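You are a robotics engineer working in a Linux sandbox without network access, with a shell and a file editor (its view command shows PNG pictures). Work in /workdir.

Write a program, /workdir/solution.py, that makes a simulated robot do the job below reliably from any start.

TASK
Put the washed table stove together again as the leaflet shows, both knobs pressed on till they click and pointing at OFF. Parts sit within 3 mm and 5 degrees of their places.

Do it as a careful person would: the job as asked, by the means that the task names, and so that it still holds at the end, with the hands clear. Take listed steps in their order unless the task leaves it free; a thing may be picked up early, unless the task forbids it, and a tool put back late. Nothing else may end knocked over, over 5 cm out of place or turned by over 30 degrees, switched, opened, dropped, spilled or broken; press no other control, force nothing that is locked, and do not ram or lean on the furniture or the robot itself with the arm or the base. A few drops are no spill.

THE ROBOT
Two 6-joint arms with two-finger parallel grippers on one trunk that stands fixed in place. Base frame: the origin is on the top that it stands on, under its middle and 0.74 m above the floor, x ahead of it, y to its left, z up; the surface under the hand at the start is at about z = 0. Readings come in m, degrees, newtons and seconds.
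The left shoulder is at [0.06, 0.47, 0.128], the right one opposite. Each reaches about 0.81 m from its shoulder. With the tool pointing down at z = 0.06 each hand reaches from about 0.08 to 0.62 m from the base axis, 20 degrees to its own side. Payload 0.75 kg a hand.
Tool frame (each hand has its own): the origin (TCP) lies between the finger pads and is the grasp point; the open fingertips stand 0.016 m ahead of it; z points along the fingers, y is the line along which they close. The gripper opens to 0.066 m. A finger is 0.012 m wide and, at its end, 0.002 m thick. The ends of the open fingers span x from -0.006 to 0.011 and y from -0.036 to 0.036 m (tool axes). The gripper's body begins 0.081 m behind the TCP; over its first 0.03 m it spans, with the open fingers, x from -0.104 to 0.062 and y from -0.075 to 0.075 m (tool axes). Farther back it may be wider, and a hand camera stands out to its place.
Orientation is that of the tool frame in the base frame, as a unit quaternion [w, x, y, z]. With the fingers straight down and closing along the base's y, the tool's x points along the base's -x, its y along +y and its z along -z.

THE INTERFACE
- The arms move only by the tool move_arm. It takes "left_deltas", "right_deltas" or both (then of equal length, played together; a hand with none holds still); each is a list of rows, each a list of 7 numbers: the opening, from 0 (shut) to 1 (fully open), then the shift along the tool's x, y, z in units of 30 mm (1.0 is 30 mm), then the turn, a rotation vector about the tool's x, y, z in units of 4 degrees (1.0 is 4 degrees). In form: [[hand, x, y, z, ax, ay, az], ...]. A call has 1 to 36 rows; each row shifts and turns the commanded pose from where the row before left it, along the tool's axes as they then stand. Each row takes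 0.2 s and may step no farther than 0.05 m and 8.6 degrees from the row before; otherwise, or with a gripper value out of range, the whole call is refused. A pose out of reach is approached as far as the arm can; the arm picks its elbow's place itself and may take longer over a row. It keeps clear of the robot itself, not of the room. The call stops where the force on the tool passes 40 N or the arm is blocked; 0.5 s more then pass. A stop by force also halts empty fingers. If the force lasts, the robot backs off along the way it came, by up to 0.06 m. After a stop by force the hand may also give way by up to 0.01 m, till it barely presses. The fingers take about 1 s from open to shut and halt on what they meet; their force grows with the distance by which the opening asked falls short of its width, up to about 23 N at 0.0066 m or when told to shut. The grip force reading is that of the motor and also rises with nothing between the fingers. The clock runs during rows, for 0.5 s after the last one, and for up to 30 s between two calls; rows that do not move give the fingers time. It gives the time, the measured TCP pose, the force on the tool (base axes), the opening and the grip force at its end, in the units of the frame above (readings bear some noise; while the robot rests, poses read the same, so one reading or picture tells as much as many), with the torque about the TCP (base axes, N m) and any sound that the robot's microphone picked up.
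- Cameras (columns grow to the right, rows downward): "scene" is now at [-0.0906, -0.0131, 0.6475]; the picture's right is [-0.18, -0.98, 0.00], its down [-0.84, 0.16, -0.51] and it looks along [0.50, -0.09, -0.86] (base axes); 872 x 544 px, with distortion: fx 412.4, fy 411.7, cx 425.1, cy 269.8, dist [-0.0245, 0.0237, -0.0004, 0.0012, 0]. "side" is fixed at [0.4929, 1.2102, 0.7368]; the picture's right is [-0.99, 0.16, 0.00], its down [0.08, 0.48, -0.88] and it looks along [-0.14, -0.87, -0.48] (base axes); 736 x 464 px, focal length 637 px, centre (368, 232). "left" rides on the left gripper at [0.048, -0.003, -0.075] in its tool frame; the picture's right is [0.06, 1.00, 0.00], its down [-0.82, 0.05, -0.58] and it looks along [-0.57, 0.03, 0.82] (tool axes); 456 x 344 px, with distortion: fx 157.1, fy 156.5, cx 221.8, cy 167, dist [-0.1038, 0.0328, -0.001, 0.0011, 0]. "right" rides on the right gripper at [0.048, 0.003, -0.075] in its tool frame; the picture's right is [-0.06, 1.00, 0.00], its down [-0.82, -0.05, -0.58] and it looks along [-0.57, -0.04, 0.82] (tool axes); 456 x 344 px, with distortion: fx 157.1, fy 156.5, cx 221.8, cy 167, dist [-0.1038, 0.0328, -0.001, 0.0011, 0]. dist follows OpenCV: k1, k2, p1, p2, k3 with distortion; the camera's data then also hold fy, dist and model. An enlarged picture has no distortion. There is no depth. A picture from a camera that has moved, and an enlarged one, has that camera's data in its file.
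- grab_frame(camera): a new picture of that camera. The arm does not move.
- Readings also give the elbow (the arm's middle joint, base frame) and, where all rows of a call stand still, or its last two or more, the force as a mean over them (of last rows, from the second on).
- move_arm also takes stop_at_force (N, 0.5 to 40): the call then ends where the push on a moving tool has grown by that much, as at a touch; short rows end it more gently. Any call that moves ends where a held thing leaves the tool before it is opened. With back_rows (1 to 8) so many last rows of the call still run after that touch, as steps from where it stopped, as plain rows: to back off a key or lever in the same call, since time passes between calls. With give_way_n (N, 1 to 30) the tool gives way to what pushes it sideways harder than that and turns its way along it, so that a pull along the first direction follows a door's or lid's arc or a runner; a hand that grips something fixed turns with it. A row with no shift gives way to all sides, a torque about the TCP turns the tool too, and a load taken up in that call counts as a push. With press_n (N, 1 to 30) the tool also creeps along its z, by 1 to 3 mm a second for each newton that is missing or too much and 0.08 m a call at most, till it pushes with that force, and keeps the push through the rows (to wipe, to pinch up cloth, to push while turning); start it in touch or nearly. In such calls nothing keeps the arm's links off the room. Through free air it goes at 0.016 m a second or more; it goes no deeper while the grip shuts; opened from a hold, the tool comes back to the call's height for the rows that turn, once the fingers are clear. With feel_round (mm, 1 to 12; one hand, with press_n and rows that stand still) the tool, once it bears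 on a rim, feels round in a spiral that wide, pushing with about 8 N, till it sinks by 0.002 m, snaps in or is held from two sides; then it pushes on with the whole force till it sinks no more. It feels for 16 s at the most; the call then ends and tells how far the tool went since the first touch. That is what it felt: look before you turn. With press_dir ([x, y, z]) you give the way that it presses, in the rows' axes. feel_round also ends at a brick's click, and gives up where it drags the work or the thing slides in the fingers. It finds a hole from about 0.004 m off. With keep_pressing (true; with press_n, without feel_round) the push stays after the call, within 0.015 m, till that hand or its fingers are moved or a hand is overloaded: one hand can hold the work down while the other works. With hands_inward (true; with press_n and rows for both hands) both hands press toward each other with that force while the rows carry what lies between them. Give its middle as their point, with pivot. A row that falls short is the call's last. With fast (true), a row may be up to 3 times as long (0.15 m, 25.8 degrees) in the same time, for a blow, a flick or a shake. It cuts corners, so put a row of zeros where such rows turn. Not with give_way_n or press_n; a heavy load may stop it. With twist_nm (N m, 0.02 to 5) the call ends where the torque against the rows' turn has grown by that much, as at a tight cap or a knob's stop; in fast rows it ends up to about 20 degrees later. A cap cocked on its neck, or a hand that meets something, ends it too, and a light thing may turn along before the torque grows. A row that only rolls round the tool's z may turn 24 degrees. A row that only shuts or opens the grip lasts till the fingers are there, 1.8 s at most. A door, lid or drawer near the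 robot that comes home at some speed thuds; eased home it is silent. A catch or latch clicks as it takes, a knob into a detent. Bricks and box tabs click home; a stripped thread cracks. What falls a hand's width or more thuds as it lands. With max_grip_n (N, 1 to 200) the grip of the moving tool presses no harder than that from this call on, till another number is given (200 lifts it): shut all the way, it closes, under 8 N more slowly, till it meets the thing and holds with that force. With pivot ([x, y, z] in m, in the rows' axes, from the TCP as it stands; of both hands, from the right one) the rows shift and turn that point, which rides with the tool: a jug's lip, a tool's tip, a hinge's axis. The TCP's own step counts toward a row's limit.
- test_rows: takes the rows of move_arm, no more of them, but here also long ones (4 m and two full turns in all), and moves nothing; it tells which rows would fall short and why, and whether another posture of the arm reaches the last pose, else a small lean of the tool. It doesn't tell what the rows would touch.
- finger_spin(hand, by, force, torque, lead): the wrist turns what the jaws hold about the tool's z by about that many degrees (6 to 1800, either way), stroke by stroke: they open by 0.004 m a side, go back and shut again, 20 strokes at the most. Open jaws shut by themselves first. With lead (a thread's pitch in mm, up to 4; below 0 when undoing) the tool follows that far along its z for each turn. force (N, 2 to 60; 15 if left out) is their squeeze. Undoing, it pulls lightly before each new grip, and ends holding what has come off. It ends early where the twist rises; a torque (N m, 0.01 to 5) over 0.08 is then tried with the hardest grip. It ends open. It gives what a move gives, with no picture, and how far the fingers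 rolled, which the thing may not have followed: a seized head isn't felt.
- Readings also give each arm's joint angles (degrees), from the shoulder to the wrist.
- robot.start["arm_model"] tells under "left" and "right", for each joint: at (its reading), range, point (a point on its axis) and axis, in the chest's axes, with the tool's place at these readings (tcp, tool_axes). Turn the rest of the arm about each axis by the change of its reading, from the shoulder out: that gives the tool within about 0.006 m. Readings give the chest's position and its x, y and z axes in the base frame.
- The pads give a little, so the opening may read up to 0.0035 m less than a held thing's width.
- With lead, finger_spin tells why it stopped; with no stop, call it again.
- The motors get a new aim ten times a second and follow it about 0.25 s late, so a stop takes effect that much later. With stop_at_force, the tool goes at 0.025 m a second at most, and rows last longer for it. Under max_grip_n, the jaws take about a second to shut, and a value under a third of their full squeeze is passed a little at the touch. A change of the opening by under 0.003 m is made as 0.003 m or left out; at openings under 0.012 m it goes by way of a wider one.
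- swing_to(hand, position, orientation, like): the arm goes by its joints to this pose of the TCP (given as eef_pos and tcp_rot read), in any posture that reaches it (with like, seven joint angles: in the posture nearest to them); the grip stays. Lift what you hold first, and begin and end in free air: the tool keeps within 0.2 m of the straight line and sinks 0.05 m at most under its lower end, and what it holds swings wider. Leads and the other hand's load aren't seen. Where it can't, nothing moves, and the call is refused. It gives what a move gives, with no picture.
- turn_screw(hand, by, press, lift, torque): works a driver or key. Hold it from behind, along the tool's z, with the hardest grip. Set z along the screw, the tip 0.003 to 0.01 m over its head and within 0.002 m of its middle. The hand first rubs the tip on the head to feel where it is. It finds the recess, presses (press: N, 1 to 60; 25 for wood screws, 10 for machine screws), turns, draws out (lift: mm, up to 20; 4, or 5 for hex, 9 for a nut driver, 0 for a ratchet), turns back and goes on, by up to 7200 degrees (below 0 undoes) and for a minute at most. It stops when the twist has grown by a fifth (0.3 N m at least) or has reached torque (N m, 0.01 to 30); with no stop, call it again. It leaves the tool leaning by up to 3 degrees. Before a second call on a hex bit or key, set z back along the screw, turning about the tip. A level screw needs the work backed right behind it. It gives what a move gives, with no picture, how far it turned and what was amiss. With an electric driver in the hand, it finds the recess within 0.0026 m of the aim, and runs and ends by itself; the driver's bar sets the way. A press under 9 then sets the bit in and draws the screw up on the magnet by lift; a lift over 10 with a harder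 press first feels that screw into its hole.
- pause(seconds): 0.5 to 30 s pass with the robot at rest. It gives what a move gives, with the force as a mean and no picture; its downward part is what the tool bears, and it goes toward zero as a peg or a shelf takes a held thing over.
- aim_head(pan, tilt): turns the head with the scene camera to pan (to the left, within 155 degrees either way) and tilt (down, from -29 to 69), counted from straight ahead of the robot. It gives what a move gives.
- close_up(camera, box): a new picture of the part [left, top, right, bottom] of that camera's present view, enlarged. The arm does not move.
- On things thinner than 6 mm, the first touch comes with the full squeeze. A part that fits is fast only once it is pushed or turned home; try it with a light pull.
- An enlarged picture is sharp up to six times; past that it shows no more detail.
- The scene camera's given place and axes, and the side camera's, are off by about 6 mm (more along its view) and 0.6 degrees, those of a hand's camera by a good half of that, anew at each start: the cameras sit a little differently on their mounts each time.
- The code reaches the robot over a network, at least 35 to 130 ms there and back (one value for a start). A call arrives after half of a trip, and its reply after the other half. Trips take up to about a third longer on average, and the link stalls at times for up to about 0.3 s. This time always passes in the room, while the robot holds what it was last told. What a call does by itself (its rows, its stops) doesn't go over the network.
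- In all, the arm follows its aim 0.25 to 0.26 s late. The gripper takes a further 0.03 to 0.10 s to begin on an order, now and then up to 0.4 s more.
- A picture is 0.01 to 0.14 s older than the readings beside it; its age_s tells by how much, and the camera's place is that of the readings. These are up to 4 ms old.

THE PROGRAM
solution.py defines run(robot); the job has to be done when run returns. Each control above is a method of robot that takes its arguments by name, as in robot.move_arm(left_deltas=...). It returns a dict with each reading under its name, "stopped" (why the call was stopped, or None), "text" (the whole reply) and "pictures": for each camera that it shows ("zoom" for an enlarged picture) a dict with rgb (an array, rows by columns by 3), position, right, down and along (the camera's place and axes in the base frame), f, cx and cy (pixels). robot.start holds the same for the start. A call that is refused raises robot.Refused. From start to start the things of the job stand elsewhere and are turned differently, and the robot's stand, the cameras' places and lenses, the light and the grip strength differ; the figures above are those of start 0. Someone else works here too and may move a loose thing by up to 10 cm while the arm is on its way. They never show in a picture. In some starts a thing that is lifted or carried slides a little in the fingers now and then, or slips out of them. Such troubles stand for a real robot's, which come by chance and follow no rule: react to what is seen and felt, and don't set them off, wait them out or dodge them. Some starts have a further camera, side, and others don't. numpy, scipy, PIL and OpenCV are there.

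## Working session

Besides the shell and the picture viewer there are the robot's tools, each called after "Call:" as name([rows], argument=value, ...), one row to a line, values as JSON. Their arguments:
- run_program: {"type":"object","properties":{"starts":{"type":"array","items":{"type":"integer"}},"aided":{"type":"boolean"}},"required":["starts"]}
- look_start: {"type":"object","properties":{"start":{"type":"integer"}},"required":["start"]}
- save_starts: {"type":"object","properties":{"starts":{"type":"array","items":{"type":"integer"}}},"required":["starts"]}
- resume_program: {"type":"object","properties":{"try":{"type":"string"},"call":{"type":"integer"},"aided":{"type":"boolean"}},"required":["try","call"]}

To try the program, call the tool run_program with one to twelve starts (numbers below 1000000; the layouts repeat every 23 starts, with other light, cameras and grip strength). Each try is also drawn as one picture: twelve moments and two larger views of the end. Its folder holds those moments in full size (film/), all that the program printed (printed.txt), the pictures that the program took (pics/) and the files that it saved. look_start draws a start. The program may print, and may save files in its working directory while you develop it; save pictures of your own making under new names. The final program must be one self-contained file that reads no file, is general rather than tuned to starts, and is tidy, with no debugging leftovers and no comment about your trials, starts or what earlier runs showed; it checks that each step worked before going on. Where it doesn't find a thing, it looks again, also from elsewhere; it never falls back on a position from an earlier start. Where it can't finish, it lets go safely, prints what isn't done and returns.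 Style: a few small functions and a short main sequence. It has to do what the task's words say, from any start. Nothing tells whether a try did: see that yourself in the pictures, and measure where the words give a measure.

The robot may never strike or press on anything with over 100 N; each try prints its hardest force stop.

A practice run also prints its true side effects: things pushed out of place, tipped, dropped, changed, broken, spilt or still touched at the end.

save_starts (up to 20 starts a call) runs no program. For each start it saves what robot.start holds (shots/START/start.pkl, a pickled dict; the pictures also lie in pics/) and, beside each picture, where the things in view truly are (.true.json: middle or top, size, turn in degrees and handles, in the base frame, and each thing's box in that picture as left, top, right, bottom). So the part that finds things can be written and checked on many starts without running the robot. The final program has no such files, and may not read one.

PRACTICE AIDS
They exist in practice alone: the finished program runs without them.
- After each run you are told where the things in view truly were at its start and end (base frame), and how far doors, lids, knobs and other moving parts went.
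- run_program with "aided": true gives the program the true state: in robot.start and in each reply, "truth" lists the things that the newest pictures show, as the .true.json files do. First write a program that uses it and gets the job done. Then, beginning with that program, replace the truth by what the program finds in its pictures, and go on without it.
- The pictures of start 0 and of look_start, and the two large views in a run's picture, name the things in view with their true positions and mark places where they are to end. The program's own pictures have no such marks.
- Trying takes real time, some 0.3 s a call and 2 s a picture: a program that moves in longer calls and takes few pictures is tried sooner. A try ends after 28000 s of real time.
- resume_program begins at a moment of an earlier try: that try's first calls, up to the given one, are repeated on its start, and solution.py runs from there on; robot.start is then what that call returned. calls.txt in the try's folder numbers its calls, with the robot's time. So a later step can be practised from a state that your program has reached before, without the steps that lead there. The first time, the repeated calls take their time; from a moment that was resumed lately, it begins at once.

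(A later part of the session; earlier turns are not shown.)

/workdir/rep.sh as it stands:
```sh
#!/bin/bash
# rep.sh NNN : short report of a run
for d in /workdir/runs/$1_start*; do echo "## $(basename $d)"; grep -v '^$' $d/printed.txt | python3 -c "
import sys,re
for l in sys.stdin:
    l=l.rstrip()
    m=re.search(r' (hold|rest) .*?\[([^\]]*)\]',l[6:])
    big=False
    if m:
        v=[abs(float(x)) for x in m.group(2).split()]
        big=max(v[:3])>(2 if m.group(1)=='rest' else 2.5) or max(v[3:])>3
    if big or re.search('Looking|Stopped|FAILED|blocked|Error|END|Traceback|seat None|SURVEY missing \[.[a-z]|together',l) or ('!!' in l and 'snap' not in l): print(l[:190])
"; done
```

Call:
run_program(starts=[33,34,35,36,37,38,39,40,41,42,46,47], aided=true)

```text
start 33: the program ran to its end; ended at 825 s after 512 calls; force stops 0; side effects: none; picture: runs/016_start33/film.png
truly, at the start (base frame, m): table stove middle [0.37, -0.094, 0.04], turned -86.0 degrees; drip dish middle [0.153, 0.261, 0.007], turned -130.0 degrees; large burner crown middle [0.08, 0.129, 0.011], turned -66.0 degrees; large flame cap middle [0.399, 0.348, 0.005], turned 5.0 degrees; pan stand middle [0.394, 0.218, 0.025], turned -82.0 degrees; knob bezel middle [0.308, 0.382, 0.004], turned -129.0 degrees; drip dish middle [0.232, -0.384, 0.007], turned -103.0 degrees; small burner crown middle [0.126, -0.105, 0.011], turned 79.0 degrees; small flame cap middle [0.186, -0.493, 0.005], turned 83.0 degrees; pan stand middle [0.444, -0.406, 0.025], turned 175.0 degrees; knob bezel middle [0.421, -0.603, 0.004], turned -89.0 degrees; stove knob middle [0.547, 0.238, 0.014], turned 159.0 degrees; stove knob middle [0.562, -0.572, 0.014], turned -159.0 degrees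; lamp lens middle [0.469, 0.505, 0.038], turned -90.0 degrees; thumb nut middle [0.299, 0.465, 0.009], turned -90.0 degrees; thumb nut middle [0.239, 0.465, 0.009], turned -90.0 degrees
truly, at the end (base frame, m): table stove middle [0.37, -0.094, 0.04], turned -86.0 degrees; drip dish middle [0.392, 0.0, 0.067], turned -151.0 degrees; large burner crown middle [0.392, 0.0, 0.081], turned -46.0 degrees; large flame cap middle [0.391, 0.0, 0.092], turned -6.0 degrees; pan stand middle [0.391, 0.001, 0.085], turned -176.0 degrees; knob bezel middle [0.264, -0.009, 0.064], turned -139.0 degrees; drip dish middle [0.406, -0.184, 0.067], turned -127.0 degrees; small burner crown middle [0.406, -0.185, 0.081], turned 39.0 degrees; small flame cap middle [0.407, -0.186, 0.092], turned 149.0 degrees; pan stand middle [0.406, -0.183, 0.085], turned -176.0 degrees; knob bezel middle [0.278, -0.194, 0.064], turned -116.0 degrees; stove knob middle [0.264, -0.009, 0.083], turned -86.0 degrees; stove knob middle [0.278, -0.194, 0.083], turned -85.0 degrees; thumb nut middle [0.299, 0.465, 0.009], turned -90.0 degrees; thumb nut middle [0.239, 0.465, 0.009], turned -90.0 degrees; lamp lens middle [0.469, 0.505, 0.038], turned -90.0 degrees

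start 34: the program ran to its end; ended at 336 s after 239 calls; force stops 0; side effects: th case is still touched; picture: runs/016_start34/film.png
truly, at the start (base frame, m): table stove middle [0.297, -0.117, 0.04], turned 175.0 degrees; drip dish middle [0.075, 0.122, 0.007], turned -83.0 degrees; large burner crown middle [0.306, 0.356, 0.011], turned 153.0 degrees; large flame cap middle [0.401, 0.334, 0.005], turned 144.0 degrees; pan stand middle [0.436, 0.193, 0.025], turned 176.0 degrees; knob bezel middle [0.251, 0.175, 0.004], turned 76.0 degrees; drip dish middle [0.215, -0.458, 0.007], turned -15.0 degrees; small burner crown middle [0.352, -0.577, 0.011], turned -59.0 degrees; small flame cap middle [0.527, -0.321, 0.005], turned 61.0 degrees; pan stand middle [0.387, -0.398, 0.025], turned -108.0 degrees; knob bezel middle [0.241, -0.57, 0.004], turned 178.0 degrees; stove knob middle [0.617, 0.217, 0.014], turned -31.0 degrees; stove knob middle [0.544, -0.462, 0.014], turned 151.0 degrees; lamp lens middle [0.469, 0.505, 0.038], turned -90.0 degrees; thumb nut middle [0.299, 0.465, 0.009], turned -90.0 degrees; thumb nut middle [0.239, 0.465, 0.009], turned -90.0 degrees
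truly, at the end (base frame, m): table stove middle [0.297, -0.117, 0.04], turned 175.0 degrees; drip dish middle [0.202, -0.138, 0.067], turned -99.0 degrees; large burner crown middle [0.306, 0.356, 0.011], turned 153.0 degrees; large flame cap middle [0.401, 0.334, 0.005], turned 144.0 degrees; pan stand middle [0.436, 0.193, 0.025], turned 176.0 degrees; knob bezel middle [0.251, 0.175, 0.004], turned 76.0 degrees; drip dish middle [0.387, -0.154, 0.067], turned 32.0 degrees; small burner crown middle [0.352, -0.577, 0.011], turned -59.0 degrees; small flame cap middle [0.527, -0.321, 0.005], turned 61.0 degrees; pan stand middle [0.387, -0.398, 0.025], turned -108.0 degrees; knob bezel middle [0.241, -0.57, 0.004], turned 178.0 degrees; stove knob middle [0.617, 0.217, 0.014], turned -31.0 degrees; stove knob middle [0.544, -0.462, 0.014], turned 151.0 degrees; leaflet middle [0.651, -0.052, 0.133], turned -92.0 degrees; thumb nut middle [0.299, 0.465, 0.009], turned -90.0 degrees; thumb nut middle [0.239, 0.465, 0.009], turned -90.0 degrees

start 35: the program ran to its end; ended at 1790 s after 1266 calls; force stops 0; side effects: none; picture: runs/016_start35/film.png
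truly, at the start (base frame, m): table stove middle [0.297, -0.045, 0.04], turned 175.0 degrees; drip dish middle [0.253, 0.238, 0.007], turned -104.0 degrees; large burner crown middle [0.203, 0.421, 0.011], turned 136.0 degrees; large flame cap middle [0.548, 0.38, 0.005], turned 62.0 degrees; pan stand middle [0.446, 0.221, 0.025], turned 98.0 degrees; knob bezel middle [0.491, 0.463, 0.004], turned -180.0 degrees; drip dish middle [0.225, -0.347, 0.007], turned -87.0 degrees; small burner crown middle [0.299, -0.47, 0.011], turned 3.0 degrees; small flame cap middle [0.108, -0.318, 0.005], turned 30.0 degrees; pan stand middle [0.435, -0.378, 0.025], turned -79.0 degrees; knob bezel middle [0.611, -0.29, 0.004], turned -28.0 degrees; stove knob middle [0.326, 0.378, 0.014], turned -89.0 degrees; stove knob middle [0.419, -0.501, 0.014], turned 128.0 degrees; leaflet middle [0.651, -0.026, 0.133], turned -90.0 degrees
truly, at the end (base frame, m): table stove middle [0.297, -0.045, 0.04], turned 175.0 degrees; drip dish middle [0.388, -0.083, 0.067], turned -92.0 degrees; large burner crown middle [0.387, -0.082, 0.081], turned -79.0 degrees; large flame cap middle [0.572, 0.211, 0.006], turned 33.0 degrees; pan stand middle [0.446, 0.221, 0.025], turned 98.0 degrees; knob bezel middle [0.491, 0.463, 0.004], turned -180.0 degrees; drip dish middle [0.203, -0.065, 0.067], turned -92.0 degrees; small burner crown middle [0.202, -0.066, 0.081], turned 73.0 degrees; small flame cap middle [0.108, -0.318, 0.005], turned 30.0 degrees; pan stand middle [0.435, -0.378, 0.025], turned -79.0 degrees; knob bezel middle [0.611, -0.29, 0.004], turned -28.0 degrees; stove knob middle [0.326, 0.378, 0.014], turned -89.0 degrees; stove knob middle [0.419, -0.501, 0.014], turned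 128.0 degrees; thumb nut middle [0.299, 0.515, 0.009], turned -90.0 degrees; thumb nut middle [0.239, 0.515, 0.009], turned -90.0 degrees; lamp lens middle [0.469, 0.555, 0.038], turned -90.0 degrees

start 36: the program ran to its end; ended at 534 s after 370 calls; force stops 0; side effects: none; picture: runs/016_start36/film.png
truly, at the start (base frame, m): table stove middle [0.34, -0.045, 0.04], turned -88.0 degrees; drip dish middle [0.263, 0.233, 0.007], turned 92.0 degrees; large burner crown middle [0.306, 0.415, 0.011], turned 149.0 degrees; large flame cap middle [0.491, 0.431, 0.005], turned 31.0 degrees; pan stand middle [0.419, 0.239, 0.025], turned -90.0 degrees; knob bezel middle [0.082, 0.301, 0.004], turned 15.0 degrees; drip dish middle [0.176, -0.326, 0.007], turned 83.0 degrees; small burner crown middle [0.326, -0.374, 0.011], turned 178.0 degrees; small flame cap middle [0.214, -0.516, 0.005], turned 171.0 degrees; pan stand middle [0.44, -0.342, 0.025], turned -96.0 degrees; knob bezel middle [0.424, -0.593, 0.004], turned -145.0 degrees; stove knob middle [0.579, 0.313, 0.014], turned 173.0 degrees; stove knob middle [0.576, -0.323, 0.014], turned -20.0 degrees; leaflet middle [0.61, 0.008, 0.133], turned -91.0 degrees
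truly, at the end (base frame, m): table stove middle [0.34, -0.045, 0.04], turned -88.0 degrees; drip dish middle [0.366, 0.049, 0.067], turned 59.0 degrees; large burner crown middle [0.366, 0.05, 0.081], turned 106.0 degrees; large flame cap middle [0.366, 0.049, 0.092], turned -27.0 degrees; pan stand middle [0.419, 0.239, 0.025], turned -90.0 degrees; knob bezel middle [0.082, 0.301, 0.004], turned 15.0 degrees; drip dish middle [0.372, -0.136, 0.067], turned 66.0 degrees; small burner crown middle [0.373, -0.136, 0.081], turned -135.0 degrees; small flame cap middle [0.214, -0.516, 0.005], turned 171.0 degrees; pan stand middle [0.44, -0.342, 0.025], turned -96.0 degrees; knob bezel middle [0.424, -0.593, 0.004], turned -145.0 degrees; stove knob middle [0.579, 0.313, 0.014], turned 173.0 degrees; stove knob middle [0.576, -0.323, 0.014], turned -20.0 degrees; leaflet middle [0.61, 0.008, 0.133], turned -91.0 degrees

start 37: the program ran to its end; ended at 355 s after 241 calls; force stops 0; side effects: none; picture: runs/016_start37/film.png
truly, at the start (base frame, m): table stove middle [0.286, -0.171, 0.04], turned 171.0 degrees; drip dish middle [0.248, 0.126, 0.007], turned -125.0 degrees; large burner crown middle [0.353, 0.265, 0.011], turned -96.0 degrees; large flame cap middle [0.484, 0.284, 0.005], turned -99.0 degrees; pan stand middle [0.458, 0.144, 0.025], turned -91.0 degrees; knob bezel middle [0.224, 0.281, 0.004], turned -160.0 degrees; drip dish middle [0.18, -0.614, 0.007], turned -53.0 degrees; small burner crown middle [0.245, -0.446, 0.011], turned -148.0 degrees; small flame cap middle [0.574, -0.487, 0.005], turned -150.0 degrees; pan stand middle [0.375, -0.537, 0.025], turned 102.0 degrees; knob bezel middle [0.413,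 -0.662, 0.004], turned 86.0 degrees; stove knob middle [0.659, 0.099, 0.014], turned -129.0 degrees; stove knob middle [0.5, -0.71, 0.014], turned -53.0 degrees; fan guard middle [0.304, 0.51, 0.011], turned -90.0 degrees; thumb nut middle [0.299, 0.365, 0.009], turned -90.0 degrees; lamp lens middle [0.469, 0.405, 0.038], turned -90.0 degrees
truly, at the end (base frame, m): table stove middle [0.286, -0.171, 0.04], turned 171.0 degrees; drip dish middle [0.189, -0.185, 0.067], turned -147.0 degrees; large burner crown middle [0.353, 0.265, 0.011], turned -96.0 degrees; large flame cap middle [0.484, 0.284, 0.005], turned -99.0 degrees; pan stand middle [0.458, 0.144, 0.025], turned -91.0 degrees; knob bezel middle [0.224, 0.281, 0.004], turned -160.0 degrees; drip dish middle [0.374, -0.214, 0.067], turned 25.0 degrees; small burner crown middle [0.245, -0.446, 0.011], turned -148.0 degrees; small flame cap middle [0.574, -0.487, 0.005], turned -150.0 degrees; pan stand middle [0.375, -0.537, 0.025], turned 102.0 degrees; knob bezel middle [0.413, -0.662, 0.004], turned 86.0 degrees; stove knob middle [0.659, 0.099, 0.014], turned -129.0 degrees; stove knob middle [0.5, -0.71, 0.014], turned -53.0 degrees; leaflet middle [0.643, -0.174, 0.133], turned -92.0 degrees; thumb nut middle [0.299, 0.365, 0.009], turned -90.0 degrees; lamp lens middle [0.469, 0.405, 0.038], turned -90.0 degrees

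start 38: the program ran to its end; ended at 1923 s after 1225 calls; force stops 0; side effects: none; picture: runs/016_start38/film.png
truly, at the start (base frame, m): table stove middle [0.302, -0.054, 0.04], turned -90.0 degrees; drip dish middle [0.033, 0.175, 0.007], turned 43.0 degrees; large burner crown middle [0.235, 0.404, 0.011], turned 85.0 degrees; large flame cap middle [0.459, 0.443, 0.005], turned 72.0 degrees; pan stand middle [0.4, 0.232, 0.025], turned -87.0 degrees; knob bezel middle [0.245, 0.192, 0.004], turned -106.0 degrees; drip dish middle [0.179, -0.339, 0.007], turned -120.0 degrees; small burner crown middle [0.254, -0.528, 0.011], turned -162.0 degrees; small flame cap middle [0.379, -0.557, 0.005], turned 142.0 degrees; pan stand middle [0.376, -0.356, 0.025], turned -93.0 degrees; knob bezel middle [0.495, -0.515, 0.004], turned 13.0 degrees; stove knob middle [0.478, 0.349, 0.014], turned -49.0 degrees; stove knob middle [0.624, -0.309, 0.014], turned -48.0 degrees; leaflet middle [0.607, -0.037, 0.133], turned -91.0 degrees
truly, at the end (base frame, m): table stove middle [0.302, -0.054, 0.04], turned -90.0 degrees; drip dish middle [0.332, 0.039, 0.067], turned 71.0 degrees; large burner crown middle [0.332, 0.039, 0.081], turned 39.0 degrees; large flame cap middle [0.332, 0.039, 0.092], turned 12.0 degrees; pan stand middle [0.4, 0.232, 0.025], turned -87.0 degrees; knob bezel middle [0.245, 0.192, 0.004], turned -106.0 degrees; drip dish middle [0.331, -0.146, 0.067], turned -49.0 degrees; small burner crown middle [0.332, -0.146, 0.081], turned -103.0 degrees; small flame cap middle [0.119, -0.116, 0.005], turned 104.0 degrees; pan stand middle [0.376, -0.356, 0.025], turned -93.0 degrees; knob bezel middle [0.495, -0.515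, 0.004], turned 13.0 degrees; stove knob middle [0.478, 0.349, 0.014], turned -49.0 degrees; stove knob middle [0.624, -0.309, 0.014], turned -48.0 degrees; lamp lens middle [0.419, 0.555, 0.038], turned -90.0 degrees; thumb nut middle [0.249, 0.515, 0.009], turned -90.0 degrees; thumb nut middle [0.189, 0.515, 0.009], turned -90.0 degrees

start 39: the program ran to its end; ended at 2048 s after 1399 calls; force stops 0; side effects: none; picture: runs/016_start39/film.png
truly, at the start (base frame, m): table stove middle [0.362, -0.1, 0.04], turned -90.0 degrees; drip dish middle [0.27, 0.192, 0.007], turned -176.0 degrees; large burner crown middle [0.09, 0.306, 0.011], turned 37.0 degrees; large flame cap middle [0.347, 0.337, 0.005], turned 130.0 degrees; pan stand middle [0.43, 0.197, 0.025], turned -88.0 degrees; knob bezel middle [0.629, 0.338, 0.004], turned -167.0 degrees; drip dish middle [0.252, -0.372, 0.007], turned -85.0 degrees; small burner crown middle [0.144, -0.338, 0.011], turned 89.0 degrees; small flame cap middle [0.18, -0.592, 0.005], turned 135.0 degrees; pan stand middle [0.432, -0.408, 0.025], turned -76.0 degrees; knob bezel middle [0.612, -0.41, 0.004], turned 61.0 degrees; stove knob middle [0.476, 0.334, 0.014], turned -76.0 degrees; stove knob middle [0.62, -0.532, 0.014], turned -75.0 degrees; thumb nut middle [0.299, 0.465, 0.009], turned -90.0 degrees; thumb nut middle [0.239, 0.465, 0.009], turned -90.0 degrees; lamp lens middle [0.469, 0.505, 0.038], turned -90.0 degrees
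truly, at the end (base frame, m): table stove middle [0.362, -0.1, 0.04], turned -90.0 degrees; drip dish middle [0.392, -0.007, 0.067], turned -157.0 degrees; large burner crown middle [0.392, -0.006, 0.081], turned -68.0 degrees; large flame cap middle [0.392, -0.006, 0.092], turned 101.0 degrees; pan stand middle [0.43, 0.197, 0.025], turned -88.0 degrees; knob bezel middle [0.629, 0.338, 0.004], turned -167.0 degrees; drip dish middle [0.392, -0.193, 0.067], turned -87.0 degrees; small burner crown middle [0.391, -0.192, 0.081], turned 45.0 degrees; small flame cap middle [0.18, -0.592, 0.005], turned 135.0 degrees; pan stand middle [0.432, -0.408, 0.025], turned -76.0 degrees; knob bezel middle [0.612, -0.41, 0.004], turned 61.0 degrees; stove knob middle [0.476, 0.334, 0.014], turned -76.0 degrees; stove knob middle [0.62, -0.532, 0.014], turned -75.0 degrees; thumb nut middle [0.299, 0.465, 0.009], turned -90.0 degrees; thumb nut middle [0.239, 0.465, 0.009], turned -90.0 degrees; lamp lens middle [0.469, 0.505, 0.038], turned -90.0 degrees

start 40: the program ran to its end; ended at 900 s after 571 calls; force stops 0; side effects: none; picture: runs/016_start40/film.png
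truly, at the start (base frame, m): table stove middle [0.301, -0.047, 0.04], turned -90.0 degrees; drip dish middle [0.237, 0.252, 0.007], turned -89.0 degrees; large burner crown middle [0.393, 0.402, 0.011], turned 11.0 degrees; large flame cap middle [0.192, 0.384, 0.005], turned 117.0 degrees; pan stand middle [0.386, 0.266, 0.025], turned -93.0 degrees; knob bezel middle [0.102, 0.205, 0.004], turned 153.0 degrees; drip dish middle [0.227, -0.326, 0.007], turned -92.0 degrees; small burner crown middle [0.121, -0.315, 0.011], turned -76.0 degrees; small flame cap middle [0.517, -0.488, 0.005], turned -171.0 degrees; pan stand middle [0.391, -0.373, 0.025], turned -89.0 degrees; knob bezel middle [0.323, -0.52, 0.004], turned 151.0 degrees; stove knob middle [0.498, 0.397, 0.014], turned -164.0 degrees; stove knob middle [0.532, -0.332, 0.014], turned -152.0 degrees; leaflet middle [0.587, -0.049, 0.133], turned -88.0 degrees
truly, at the end (base frame, m): table stove middle [0.301, -0.047, 0.04], turned -90.0 degrees; drip dish middle [0.33, 0.046, 0.067], turned -123.0 degrees; large burner crown middle [0.33, 0.045, 0.081], turned -4.0 degrees; large flame cap middle [0.329, 0.045, 0.092], turned 86.0 degrees; pan stand middle [0.329, 0.045, 0.085], turned -179.0 degrees; knob bezel middle [0.202, 0.045, 0.064], turned -162.0 degrees; drip dish middle [0.33, -0.139, 0.067], turned -26.0 degrees; small burner crown middle [0.33, -0.14, 0.081], turned -91.0 degrees; small flame cap middle [0.33, -0.14, 0.092], turned -124.0 degrees; pan stand middle [0.331, -0.14, 0.085], turned 0.0 degrees; knob bezel middle [0.203, -0.14, 0.064], turned -168.0 degrees; stove knob middle [0.201, 0.045, 0.083], turned -90.0 degrees; stove knob middle [0.202, -0.141, 0.083], turned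 -90.0 degrees; lamp lens middle [0.419, 0.555, 0.038], turned -90.0 degrees; thumb nut middle [0.249, 0.515, 0.009], turned -90.0 degrees; fan guard middle [0.254, 0.66, 0.011], turned -90.0 degrees

start 41: the program ran to its end; ended at 925 s after 596 calls; force stops 0; side effects: none; picture: runs/016_start41/film.png
truly, at the start (base frame, m): table stove middle [0.384, -0.091, 0.04], turned -88.0 degrees; drip dish middle [0.166, 0.221, 0.007], turned -85.0 degrees; large burner crown middle [0.348, 0.403, 0.011], turned -86.0 degrees; large flame cap middle [0.31, 0.196, 0.005], turned 174.0 degrees; pan stand middle [0.461, 0.189, 0.025], turned 0.0 degrees; knob bezel middle [0.584, 0.357, 0.004], turned -128.0 degrees; drip dish middle [0.118, -0.269, 0.007], turned 133.0 degrees; small burner crown middle [0.386, -0.538, 0.011], turned -61.0 degrees; small flame cap middle [0.633, -0.55, 0.005], turned -124.0 degrees; pan stand middle [0.437, -0.413, 0.025], turned -89.0 degrees; knob bezel middle [0.289, -0.463, 0.004], turned 168.0 degrees; stove knob middle [0.475, 0.321, 0.014], turned 47.0 degrees; stove knob middle [0.632, -0.468, 0.014], turned -133.0 degrees; lamp lens middle [0.469, 0.505, 0.038], turned -90.0 degrees; thumb nut middle [0.299, 0.465, 0.009], turned -90.0 degrees; thumb nut middle [0.239, 0.465, 0.009], turned -90.0 degrees
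truly, at the end (base frame, m): table stove middle [0.384, -0.091, 0.04], turned -88.0 degrees; drip dish middle [0.41, 0.003, 0.067], turned 26.0 degrees; large burner crown middle [0.411, 0.002, 0.081], turned 155.0 degrees; large flame cap middle [0.411, 0.002, 0.092], turned 161.0 degrees; pan stand middle [0.41, 0.003, 0.085], turned -88.0 degrees; knob bezel middle [0.283, -0.001, 0.064], turned -157.0 degrees; drip dish middle [0.417, -0.182, 0.067], turned -43.0 degrees; small burner crown middle [0.417, -0.182, 0.081], turned 1.0 degrees; small flame cap middle [0.417, -0.182, 0.092], turned -77.0 degrees; pan stand middle [0.417, -0.182, 0.085], turned -88.0 degrees; knob bezel middle [0.289, -0.186, 0.064], turned -176.0 degrees; stove knob middle [0.283, -0.001, 0.083], turned -87.0 degrees; stove knob middle [0.288, -0.187, 0.083], turned -88.0 degrees; thumb nut middle [0.299, 0.465, 0.009], turned -90.0 degrees; thumb nut middle [0.239, 0.465, 0.009], turned -90.0 degrees; lamp lens middle [0.469, 0.505, 0.038], turned -90.0 degrees

start 42: the program ran to its end; ended at 816 s after 498 calls; force stops 0; side effects: none; picture: runs/016_start42/film.png
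truly, at the start (base frame, m): table stove middle [0.28, 0.047, 0.04], turned 7.0 degrees; drip dish middle [0.257, 0.307, 0.007], turned -66.0 degrees; large burner crown middle [0.313, 0.449, 0.011], turned -50.0 degrees; large flame cap middle [0.448, 0.514, 0.005], turned -107.0 degrees; pan stand middle [0.434, 0.3, 0.025], turned -90.0 degrees; knob bezel middle [0.583, 0.374, 0.004], turned -159.0 degrees; drip dish middle [0.297, -0.226, 0.007], turned 139.0 degrees; small burner crown middle [0.361, -0.366, 0.011], turned -167.0 degrees; small flame cap middle [0.125, -0.343, 0.005], turned 147.0 degrees; pan stand middle [0.522, -0.317, 0.025], turned -4.0 degrees; knob bezel middle [0.209, -0.385, 0.004], turned 57.0 degrees; stove knob middle [0.404, 0.412, 0.014], turned 46.0 degrees; stove knob middle [0.537, -0.449, 0.014], turned -178.0 degrees; leaflet middle [0.645, 0.082, 0.133], turned -94.0 degrees
truly, at the end (base frame, m): table stove middle [0.28, 0.047, 0.04], turned 7.0 degrees; drip dish middle [0.368, 0.087, 0.067], turned -117.0 degrees; large burner crown middle [0.184, 0.064, 0.081], turned -118.0 degrees; large flame cap middle [0.185, 0.063, 0.092], turned 157.0 degrees; pan stand middle [0.368, 0.087, 0.085], turned -173.0 degrees; knob bezel middle [0.385, -0.04, 0.064], turned 157.0 degrees; drip dish middle [0.183, 0.065, 0.067], turned 60.0 degrees; small burner crown middle [0.369, 0.089, 0.081], turned -144.0 degrees; small flame cap middle [0.368, 0.089, 0.092], turned -11.0 degrees; pan stand middle [0.184, 0.064, 0.085], turned 97.0 degrees; knob bezel middle [0.2, -0.062, 0.064], turned -175.0 degrees; stove knob middle [0.2, -0.063, 0.083], turned 7.0 degrees; stove knob middle [0.385, -0.039, 0.083], turned 7.0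 degrees; thumb nut middle [0.299, 0.565, 0.009], turned -90.0 degrees; thumb nut middle [0.239, 0.565, 0.009], turned -90.0 degrees; lamp lens middle [0.469, 0.605, 0.038], turned -90.0 degrees

start 46: the program ran to its end; ended at 1801 s after 1293 calls; force stops 0; side effects: none; picture: runs/016_start46/film.png
truly, at the start (base frame, m): table stove middle [0.265, -0.057, 0.04], turned -178.0 degrees; drip dish middle [0.188, 0.198, 0.007], turned 62.0 degrees; large burner crown middle [0.131, 0.33, 0.011], turned 66.0 degrees; large flame cap middle [0.36, 0.395, 0.005], turned 48.0 degrees; pan stand middle [0.384, 0.191, 0.025], turned 179.0 degrees; knob bezel middle [0.61, 0.339, 0.004], turned 116.0 degrees; drip dish middle [0.163, -0.324, 0.007], turned 29.0 degrees; small burner crown middle [0.168, -0.562, 0.011], turned -59.0 degrees; small flame cap middle [0.557, -0.406, 0.005], turned 155.0 degrees; pan stand middle [0.405, -0.405, 0.025], turned -116.0 degrees; knob bezel middle [0.422, -0.555, 0.004], turned 28.0 degrees; stove knob middle [0.563, 0.209, 0.014], turned 26.0 degrees; stove knob middle [0.493, -0.623, 0.014], turned 168.0 degrees; lamp lens middle [0.469, 0.505, 0.038], turned -90.0 degrees; thumb nut middle [0.299, 0.465, 0.009], turned -90.0 degrees; thumb nut middle [0.239, 0.465, 0.009], turned -90.0 degrees
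truly, at the end (base frame, m): table stove middle [0.265, -0.057, 0.04], turned -178.0 degrees; drip dish middle [0.359, -0.084, 0.067], turned 16.0 degrees; large burner crown middle [0.359, -0.082, 0.081], turned -81.0 degrees; large flame cap middle [0.36, 0.395, 0.005], turned 48.0 degrees; pan stand middle [0.384, 0.191, 0.025], turned 179.0 degrees; knob bezel middle [0.61, 0.339, 0.004], turned 116.0 degrees; drip dish middle [0.173, -0.089, 0.067], turned -15.0 degrees; small burner crown middle [0.168, -0.562, 0.011], turned -59.0 degrees; small flame cap middle [0.557, -0.406, 0.005], turned 155.0 degrees; pan stand middle [0.405, -0.405, 0.025], turned -116.0 degrees; knob bezel middle [0.422, -0.555, 0.004], turned 28.0 degrees; stove knob middle [0.563, 0.209, 0.014], turned 26.0 degrees; stove knob middle [0.493, -0.623, 0.014], turned 168.0 degrees; thumb nut middle [0.299, 0.465, 0.009], turned -90.0 degrees; thumb nut middle [0.239, 0.465, 0.009], turned -90.0 degrees; lamp lens middle [0.469, 0.505, 0.038], turned -90.0 degrees

start 47: the program ran to its end; ended at 436 s after 286 calls; force stops 0; side effects: none; picture: runs/016_start47/film.png
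truly, at the start (base frame, m): table stove middle [0.358, 0.01, 0.04], turned -90.0 degrees; drip dish middle [0.247, 0.325, 0.007], turned -2.0 degrees; large burner crown middle [0.275, 0.473, 0.011], turned -52.0 degrees; large flame cap middle [0.579, 0.278, 0.005], turned 117.0 degrees; pan stand middle [0.434, 0.3, 0.025], turned -90.0 degrees; knob bezel middle [0.403, 0.419, 0.004], turned 49.0 degrees; drip dish middle [0.111, -0.214, 0.007], turned -21.0 degrees; small burner crown middle [0.558, -0.368, 0.011], turned 11.0 degrees; small flame cap middle [0.427, -0.465, 0.005], turned 18.0 degrees; pan stand middle [0.427, -0.272, 0.025], turned -87.0 degrees; knob bezel middle [0.279, -0.355, 0.004], turned 93.0 degrees; stove knob middle [0.685, 0.302, 0.014], turned -6.0 degrees; stove knob middle [0.624, -0.336, 0.014], turned 147.0 degrees; leaflet middle [0.621, -0.02, 0.133], turned -89.0 degrees
truly, at the end (base frame, m): table stove middle [0.358, 0.01, 0.04], turned -90.0 degrees; drip dish middle [0.387, 0.102, 0.067], turned -64.0 degrees; large burner crown middle [0.387, 0.103, 0.081], turned -97.0 degrees; large flame cap middle [0.387, 0.103, 0.092], turned 42.0 degrees; pan stand middle [0.434, 0.3, 0.025], turned -90.0 degrees; knob bezel middle [0.403, 0.419, 0.004], turned 49.0 degrees; drip dish middle [0.388, -0.082, 0.067], turned 99.0 degrees; small burner crown middle [0.387, -0.084, 0.081], turned 37.0 degrees; small flame cap middle [0.427, -0.465, 0.005], turned 18.0 degrees; pan stand middle [0.427, -0.272, 0.025], turned -87.0 degrees; knob bezel middle [0.279, -0.355, 0.004], turned 93.0 degrees; stove knob middle [0.685, 0.302, 0.014], turned -6.0 degrees; stove knob middle [0.624, -0.336, 0.014], turned 147.0 degrees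; leaflet middle [0.621, -0.02, 0.133], turned -89.0 degrees
```

```bash
cd /workdir && ./rep.sh 016 | awk '/^##/{n=0} {n++; if(n<=9 || /Stopped|END|Error/) print}' | cut -c1-175
```

```text
## 016_start33
[139]   hold drip dish 0.69*/0.69/0.69 [ 4.0 -0.0  0.1 -1.3 -0.0  0.0] at [ 156  265   39] err [ 1.6 -0.5  1.3] tilt 1.7/2
[290]   hold small flame cap 0.66/0.74/0.84* [-0.7  1.3 -0.2  4.3 -0.6  1.2] at [ 415 -172  139] err [ 1.9  1.0  0.7] tilt 4.5/23
[346]   hold pan stand 0.29/0.30/0.73* [-1.2 -0.0  1.8  0.1  9.0 -0.1] at [ 388   21  103] err [ 0.7 -0.1  0.8] tilt 9.9/10 yaw 0.5
[416]   blocked knob bezel [ 0.8 -0.4  9.9]
[423]   blocked knob bezel [ 0.1  0.9  8.5]
[483]   hold stove knob 0.68*/0.39/0.44 [ 0.3  0.0  3.3  0.0 -0.2  0.5] at [ 277 -194  121] err [ 0.5  0.3  0.7] tilt 0.3/1 yaw -0.3
[491]   blocked stove knob [ 1.6 -0.2 10.7]
[495]   blocked stove knob [ 0.9 -0.4 10.8]
[512] END real 1597 cpu 94
## 016_start34
[137]   hold drip dish 0.71*/0.72/0.71 [-3.3  0.1 -0.4  0.9  0.4 -0.2] at [  75  121   40] err [-3.6 -1.1  1.4] tilt 1.2/1
[168]   hold drip dish 0.28/0.30/0.80* [-0.1 -1.7  0.6 -4.8 -9.2  3.8] at [ 213 -458   32] err [-2.2  1.1  1.5] tilt 11.0/11
[171]   hold drip dish 0.17/0.24/0.84* [-4.3  0.1 -0.7  4.2 -7.5  4.7] at [ 387 -123  113] err [-0.3  0.3  0.7] tilt 9.5/10
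Looking again: the right arm cannot go there.
Looking again: the right arm cannot go there.
Looking again: the right arm cannot go there.
Looking again: the right arm cannot go there.
Looking again: the right arm cannot go there.
Stopped: the drip dish could not be put on. Not put on: drip dish, large burner crown, small burner crown, large flame cap, small flame cap, pan stand, knob bezel, stove knob
[239] END real 857 cpu 59
## 016_start35
[168]   hold drip dish 0.82*/0.82/0.82 [ 2.6 -1.5 -0.9 -1.1 -0.3 -0.1] at [ 254  244   39] err [ 0.1  2.6 -0.0] tilt 1.2/1
[193]   approach large burner crown 0.01/0.02 [ 0.0  0.0 -0.0  0.0 -0.0 -0.0] at [ 203  421    0] err [-0.9 81.8 -0.0] tilt 0.2/0 FAILED
Looking again: the large burner crown is not where it was.
[355] !! [] stopped in row 9 (left hand): the held thing left the tool; the commanded pose is now the measured one
Looking again: the left arm was held up (stopped in row 9 (left hand): the held thing left the tool; the commanded pose is now the measured one).
[437]   approach large flame cap 0.21/0.19 [-0.0 -0.0  0.0  0.0 -0.0 -0.0] at [ 574  213    0] err [ 2.1  2.1 -0.9] tilt 0.2/178 FAILED
Looking again: the large flame cap is not where it was.
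[519]   approach large flame cap 0.17/0.17 [ 0.0 -0.0 -0.0 -0.0  0.0  0.0] at [ 574  213    0] err [ 2.2  2.1 -0.9] tilt 0.2/178 FAILED
Stopped: the large flame cap could not be put on. Not put on: large flame cap, small flame cap, pan stand, knob bezel, stove knob
[1266] END real 3360 cpu 539
## 016_start36
[135]   hold drip dish 0.78*/0.78/0.78 [ 4.0  0.1 -0.3  1.0 -0.3  0.1] at [ 174 -330   39] err [ 0.2  0.4  0.4] tilt 1.5/2
[138]   hold drip dish 0.38/0.73*/0.73 [-0.2 -0.2  5.0 -1.5 -0.9  0.3] at [ 362 -120  104] err [ 1.0  1.3 -0.6] tilt 1.8/2
[166]   hold drip dish 0.81*/0.81/0.81 [ 4.7  0.9 -0.4  0.5 -0.2  0.1] at [ 257  233   39] err [ 0.0  0.7 -0.9] tilt 0.3/1
[254] !! [] stopped in row 6 (left hand): the held thing left the tool; the commanded pose is now the measured one
Looking again: the left arm was held up (stopped in row 6 (left hand): the held thing left the tool; the commanded pose is now the measured one).
Looking again: the left arm cannot go there.
Looking again: the left arm cannot go there.
Looking again: the left arm cannot go there.
Stopped: the large flame cap could not be put on. Not put on: small flame cap, pan stand, knob bezel, stove knob
[370] END real 1140 cpu 100
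## 016_start37
[171]   hold drip dish 0.23/0.81*/0.81 [-0.1 -0.2  7.2 -1.9 -0.7  0.3] at [ 375 -195  100] err [ 0.8  0.4  0.5] tilt 2.0/2
Looking again: the right arm cannot go there.
Looking again: the right arm cannot go there.
Looking again: the right arm cannot go there.
Looking again: the right arm cannot go there.
Looking again: the right arm cannot go there.
Looking again: the right arm cannot go there.
Looking again: the right arm cannot go there.
Stopped: the drip dish could not be put on. Not put on: large burner crown, small burner crown, large flame cap, small flame cap, pan stand, knob bezel, stove knob
[241] END real 806 cpu 57
## 016_start38
[135]   hold drip dish 0.74*/0.74/0.74 [ 3.7  0.6 -0.4  1.0 -0.1  0.0] at [ 179 -343   39] err [ 2.7 -2.4 -0.4] tilt 1.7/1
[284] !! [] stopped in row 6 (right hand): the held thing left the tool; the commanded pose is now the measured one
Looking again: the right arm was held up (stopped in row 6 (right hand): the held thing left the tool; the commanded pose is now the measured one).
[378]   blocked small flame cap [ 0.1  0.3  6.4]
[381]   blocked small flame cap [ 0.6  0.6  6.4]
[384]   blocked small flame cap [ 0.4 -0.0  6.3]
[387]   blocked small flame cap [-0.7  0.6  6.1]
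[390]   blocked small flame cap [ 0.8 -0.4  6.2]
Stopped: the small flame cap could not be put on. Not put on: small flame cap, pan stand, knob bezel, stove knob
[1225] END real 3423 cpu 497
## 016_start39
[137]   hold drip dish 0.79*/0.78/0.78 [ 3.9  0.7 -0.1 -1.8 -0.3 -0.1] at [ 274  196   40] err [-0.2  0.8  0.7] tilt 1.9/2
[162]   approach drip dish 0.04/0.06 [ 0.0  0.0  0.0 -0.0  0.0  0.0] at [ 253 -374   -1] err [32.8 83.5 -0.9] tilt 0.4/0 FAILED
Looking again: the drip dish is not where it was.
[358] !! [] stopped in row 4 (left hand): the held thing left the tool; the commanded pose is now the measured one
Looking again: the left arm was held up (stopped in row 4 (left hand): the held thing left the tool; the commanded pose is now the measured one).
Looking again: the fingers missed the small flame cap.
Looking again: the fingers missed the small flame cap.
Looking again: the fingers missed the small flame cap.
Stopped: the small flame cap could not be put on. Not put on: small flame cap, pan stand, knob bezel, stove knob
[1399] END real 3626 cpu 577
## 016_start40
[135]   hold drip dish 0.78*/0.79/0.78 [ 4.0  0.5 -0.5  0.6 -0.1  0.0] at [ 233  252   39] err [ 0.1  0.2 -0.9] tilt 0.1/1
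[166]   hold drip dish 0.85*/0.85/0.85 [ 4.6 -0.8 -0.4 -1.5 -0.1 -0.0] at [ 222 -328   40] err [-1.3 -0.6  0.7] tilt 1.3/2
Looking again: the stove is not where it was.
The stove is put together.
[571] END real 1717 cpu 135
## 016_start41
[135]   hold drip dish 0.82*/0.81/0.81 [-3.8  0.3 -0.2  0.6  0.0 -0.0] at [ 165  218   38] err [ 0.4 -0.4  1.5] tilt 1.4/1
[160]   approach drip dish 0.01/0.01 [ 0.0  0.0  0.0 -0.0 -0.0  0.0] at [ 119 -270    0] err [ 16.6 -90.3   0.0] tilt 0.1/0 FAILED
Looking again: the drip dish is not where it was.
[266]   hold drip dish 0.86*/0.86/0.86 [ 3.0  0.1  0.4 -0.7 -0.0 -0.0] at [ 104 -184   36] err [ 0.2 -1.5 -0.7] tilt 1.0/1
[575]   blocked stove knob [ 0.6  0.4  9.6]
[579]   blocked stove knob [  1.4   1.7  10.5]
[583]   blocked stove knob [-0.4  2.1 10.4]
The stove is put together.
[596] END real 1708 cpu 134
## 016_start42
[137]   hold drip dish 0.88*/0.88/0.88 [ 3.4 -0.2 -0.2 -0.4 -0.2 -0.1] at [ 298 -229   37] err [ 0.6  0.1  1.5] tilt 0.3/1
[479]   blocked stove knob [ 1.8 -0.1 11.7]
[483]   blocked stove knob [  1.4   0.6  11.8]
The stove is put together.
[498] END real 1487 cpu 87
## 016_start46
[170]   hold drip dish 0.78*/0.78/0.79 [-2.8 -0.7 -0.7 -0.9  0.4  0.1] at [ 190  201   38] err [ 1.4  4.1  0.0] tilt 1.5/1
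Looking again: the fingers missed the small burner crown.
Looking again: the fingers missed the small burner crown.
Looking again: the fingers missed the small burner crown.
Looking again: the fingers missed the small burner crown.
Looking again: the fingers missed the small burner crown.
Looking again: the fingers missed the small burner crown.
Looking again: the fingers missed the small burner crown.
Stopped: the small burner crown could not be put on. Not put on: small burner crown, large flame cap, small flame cap, pan stand, knob bezel, stove knob
[1293] END real 3374 cpu 520
## 016_start47
[233]   hold small burner crown 0.70/0.78*/0.79 [-0.1  0.0  4.3  0.1  0.2  0.0] at [388 -80 120] err [ 0.6  1.9  0.5] tilt 0.5/1
Looking again: the left arm cannot go there.
Looking again: the left arm cannot go there.
Looking again: the left arm cannot go there.
Looking again: the left arm cannot go there.
Looking again: the left arm cannot go there.
Looking again: the left arm cannot go there.
Looking again: the left arm cannot go there.
Stopped: the large flame cap could not be put on. Not put on: small flame cap, pan stand, knob bezel, stove knob
[286] END real 910 cpu 61<string>:10: SyntaxWarning: invalid escape sequence '\['
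<string>:10: SyntaxWarning: invalid escape sequence '\['
<string>:10: SyntaxWarning: invalid escape sequence '\['
<string>:10: SyntaxWarning: invalid escape sequence '\['
<string>:10: SyntaxWarning: invalid escape sequence '\['
<string>:10: SyntaxWarning: invalid escape sequence '\['
<string>:10: SyntaxWarning: invalid escape sequence '\['
<string>:10: SyntaxWarning: invalid escape sequence '\['
<string>:10: SyntaxWarning: invalid escape sequence '\['
<string>:10: SyntaxWarning: invalid escape sequence '\['
<string>:10: SyntaxWarning: invalid escape sequence '\['
<string>:10: SyntaxWarning: invalid escape sequence '\['
```

```bash
cd /workdir && sed -i 's/python3 -c/python3 -W ignore -c/' rep.sh && cat > seg.sh <<'E'
#!/bin/bash
# seg.sh NNN start from to
grep -v '^$' /workdir/runs/$1_start$2/printed.txt | awk -v a=$3 -v b=$4 '{ if (match($0,/^\[[0-9]+\]/)) n=substr($0,2,RLENGTH-2)+0; if(n>=a && n<=b) print}' | cut -c1-185
E
chmod +x seg.sh; for x in "35 335 440" "36 238 262" "38 268 286" "39 340 360"; do set -- $x; echo "#### $1"; ./seg.sh 016 $1 $2 $3 | grep -v "  see .* 0\.[0-4]"; done
```

```text
#### 35
[335]     move 2 [ 0.2  0.4  0.7] F [-3.1 -5.9  0.3] w 40.5
[336]     move 3 [-0.2  0.4  2.4] F [  0.4   3.2  11.6] w 40.5
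[337]     move 1 [-0.4 -0.0  0.0] F [-3.9 -9.8 -0.8] w 40.5
[340]   rest small burner crown 0.86*/0.87/0.86 [ 0.3  0.2  0.1 -0.1 -0.2 -0.0] at [202 -65  70] err [ 0.0  1.3 -0.2] tilt 0.2/0 
[342] ==== large flame cap left cost 2.6 grasp 2 seat 0 from [ 547.0  381.0    0.0] cpu 0.4
[345]   approach large flame cap 0.98*/0.98 [ 0.9 -0.1  1.8 -0.3 -0.5 -0.0] at [ 548  381    2] err [ 0.2  0.7  1.9] tilt 0.8/0 
[347]   approach large flame cap 0.96*/0.98 [-0.2  0.6  0.2 -0.1 -0.0 -0.0] at [ 548  381    2] err [ 0.1  1.2  2.1] tilt 0.8/0 
[350]     move 1 [-0.1 -0.4 -1.0] F [-9.9  2.2  2.2] w 66.0
[353]   hold large flame cap 0.86*/0.86/0.86 [-0.2 -0.5  0.1 -0.1  0.1  0.0] at [ 546  379   28] err [-0.8  1.2  2.0] tilt 0.4/0 
[355] !! [] stopped in row 9 (left hand): the held thing left the tool; the commanded pose is now the measured one
Looking again: the left arm was held up (stopped in row 9 (left hand): the held thing left the tool; the commanded pose is now the measured one).
[368]   fit stove 0.95 616 [ 0.4  0.2  0.0  0.0  0.0  0.0] at [299 -30   0] 174.8
[434] SURVEY missing [] corner [ 770.0 -635.0] cpu 38
[434] ==== large flame cap left cost 6.2 grasp 5 seat 0 from [ 574.0  213.0    0.0] cpu 0.3
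[437]   approach large flame cap 0.21/0.19 [-0.0 -0.0  0.0  0.0 -0.0 -0.0] at [ 574  213    0] err [ 2.1  2.1 -0.9] tilt 0.2/178 FAILED
Looking again: the large flame cap is not where it was.
#### 36
[238]     move 2 [ 0.3  0.4  2.2] F [ 0.0  0.9  7.3] w 40.9
[239]     move 1 [ 0.4  0.4 -0.3] F [ 1.3  1.6  1.7] w 40.9
[242]   rest small burner crown 0.88*/0.88/0.88 [ 1.2 -0.1 -0.3  0.0  0.0  0.0] at [ 373 -135   70] err [ 0.1  0.8 -0.2] tilt 0.1/0 
[244] ==== large flame cap left cost 1.5 grasp 0 seat 0 from [ 490.0  431.0    0.0] cpu 0.4
[247]   approach large flame cap 1.00*/1.00 [ 1.0  0.3  0.3  0.1  0.0  0.0] at [ 491  431    0] err [ 0.2 -0.0  0.5] tilt 0.2/0 
[249]   approach large flame cap 0.91*/0.91 [-0.2 -0.5  0.4  0.0 -0.1  0.0] at [ 491  430    1] err [-0.0 -0.5  0.8] tilt 0.3/0 
[252]     move 1 [-0.2  0.5 -0.2] F [ 0.2 -0.3  3.8] w 66.0
[254] !! [] stopped in row 6 (left hand): the held thing left the tool; the commanded pose is now the measured one
Looking again: the left arm was held up (stopped in row 6 (left hand): the held thing left the tool; the commanded pose is now the measured one).
#### 38
[270]   rest large flame cap 0.86*/0.86/0.88 [ 0.3  0.3  0.1 -0.1 -0.0  0.0] at [ 332   39   87] err [ 0.3 -0.3 -0.2] tilt 0.1/0 
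[272] ==== small flame cap right cost 2.2 grasp 4 seat 0 from [ 379.0 -557.0    0.0] cpu 0.4
[275]   approach small flame cap 0.96*/0.92 [ 4.4  3.1 -1.8 -0.0  0.0  0.0] at [ 383 -553   -2] err [ 4.2  3.6 -1.7] tilt 0.1/0 
[277]   approach small flame cap 0.96*/0.96 [-0.8 -0.3  0.6  0.0  0.0 -0.0] at [ 382 -554   -1] err [ 3.5  3.3 -1.2] tilt 0.1/0 
[280]     move 1 [-0.2 -0.0 -0.3] F [ 1.4  1.1  4.5] w 65.8
[283]   hold small flame cap 0.96*/0.96/0.96 [-0.1  0.7 -0.1  0.0 -0.1  0.0] at [ 382 -554   24] err [ 4.2  3.8 -0.8] tilt 0.2/0 
[284] !! [] stopped in row 6 (right hand): the held thing left the tool; the commanded pose is now the measured one
Looking again: the right arm was held up (stopped in row 6 (right hand): the held thing left the tool; the commanded pose is now the measured one).
#### 39
[340]     move 2 [-0.5  0.0 -0.3] F [-1.1 -0.1  2.4] w 40.6
[341]     move 2 [ 0.5  0.9  0.2] F [ 1.6  1.4  3.9] w 40.6
[342]     move 2 [ 0.5  0.8  2.2] F [ 6.2  5.1  9.3] w 40.6
[343]     move 1 [ 0.4  0.6 -0.1] F [10.6  8.9 -0.9] w 40.6
[346]   rest small burner crown 0.93*/0.93/0.93 [-0.2  0.3 -0.3 -0.2 -0.0  0.0] at [ 391 -192   69] err [-0.3  0.3 -0.9] tilt 0.2/0 
[348] ==== large flame cap left cost 1.5 grasp 1 seat 0 from [ 346.0  337.0    0.0] cpu 0.4
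[351]   approach large flame cap 1.00*/1.00 [-0.9  0.6  0.1 -0.0 -0.1  0.0] at [ 345  337    0] err [-1.6  0.5  0.2] tilt 0.2/0 
[353]   approach large flame cap 0.93*/0.93 [ 0.3  0.1 -0.0  0.0 -0.1 -0.0] at [ 346  338    0] err [-1.3  0.5  0.2] tilt 0.3/0 
[356]     move 1 [ 0.2  0.3  1.8] F [-1.1 -1.3  4.3] w 65.9
[358] !! [] stopped in row 4 (left hand): the held thing left the tool; the commanded pose is now the measured one
Looking again: the left arm was held up (stopped in row 4 (left hand): the held thing left the tool; the commanded pose is now the measured one).
```

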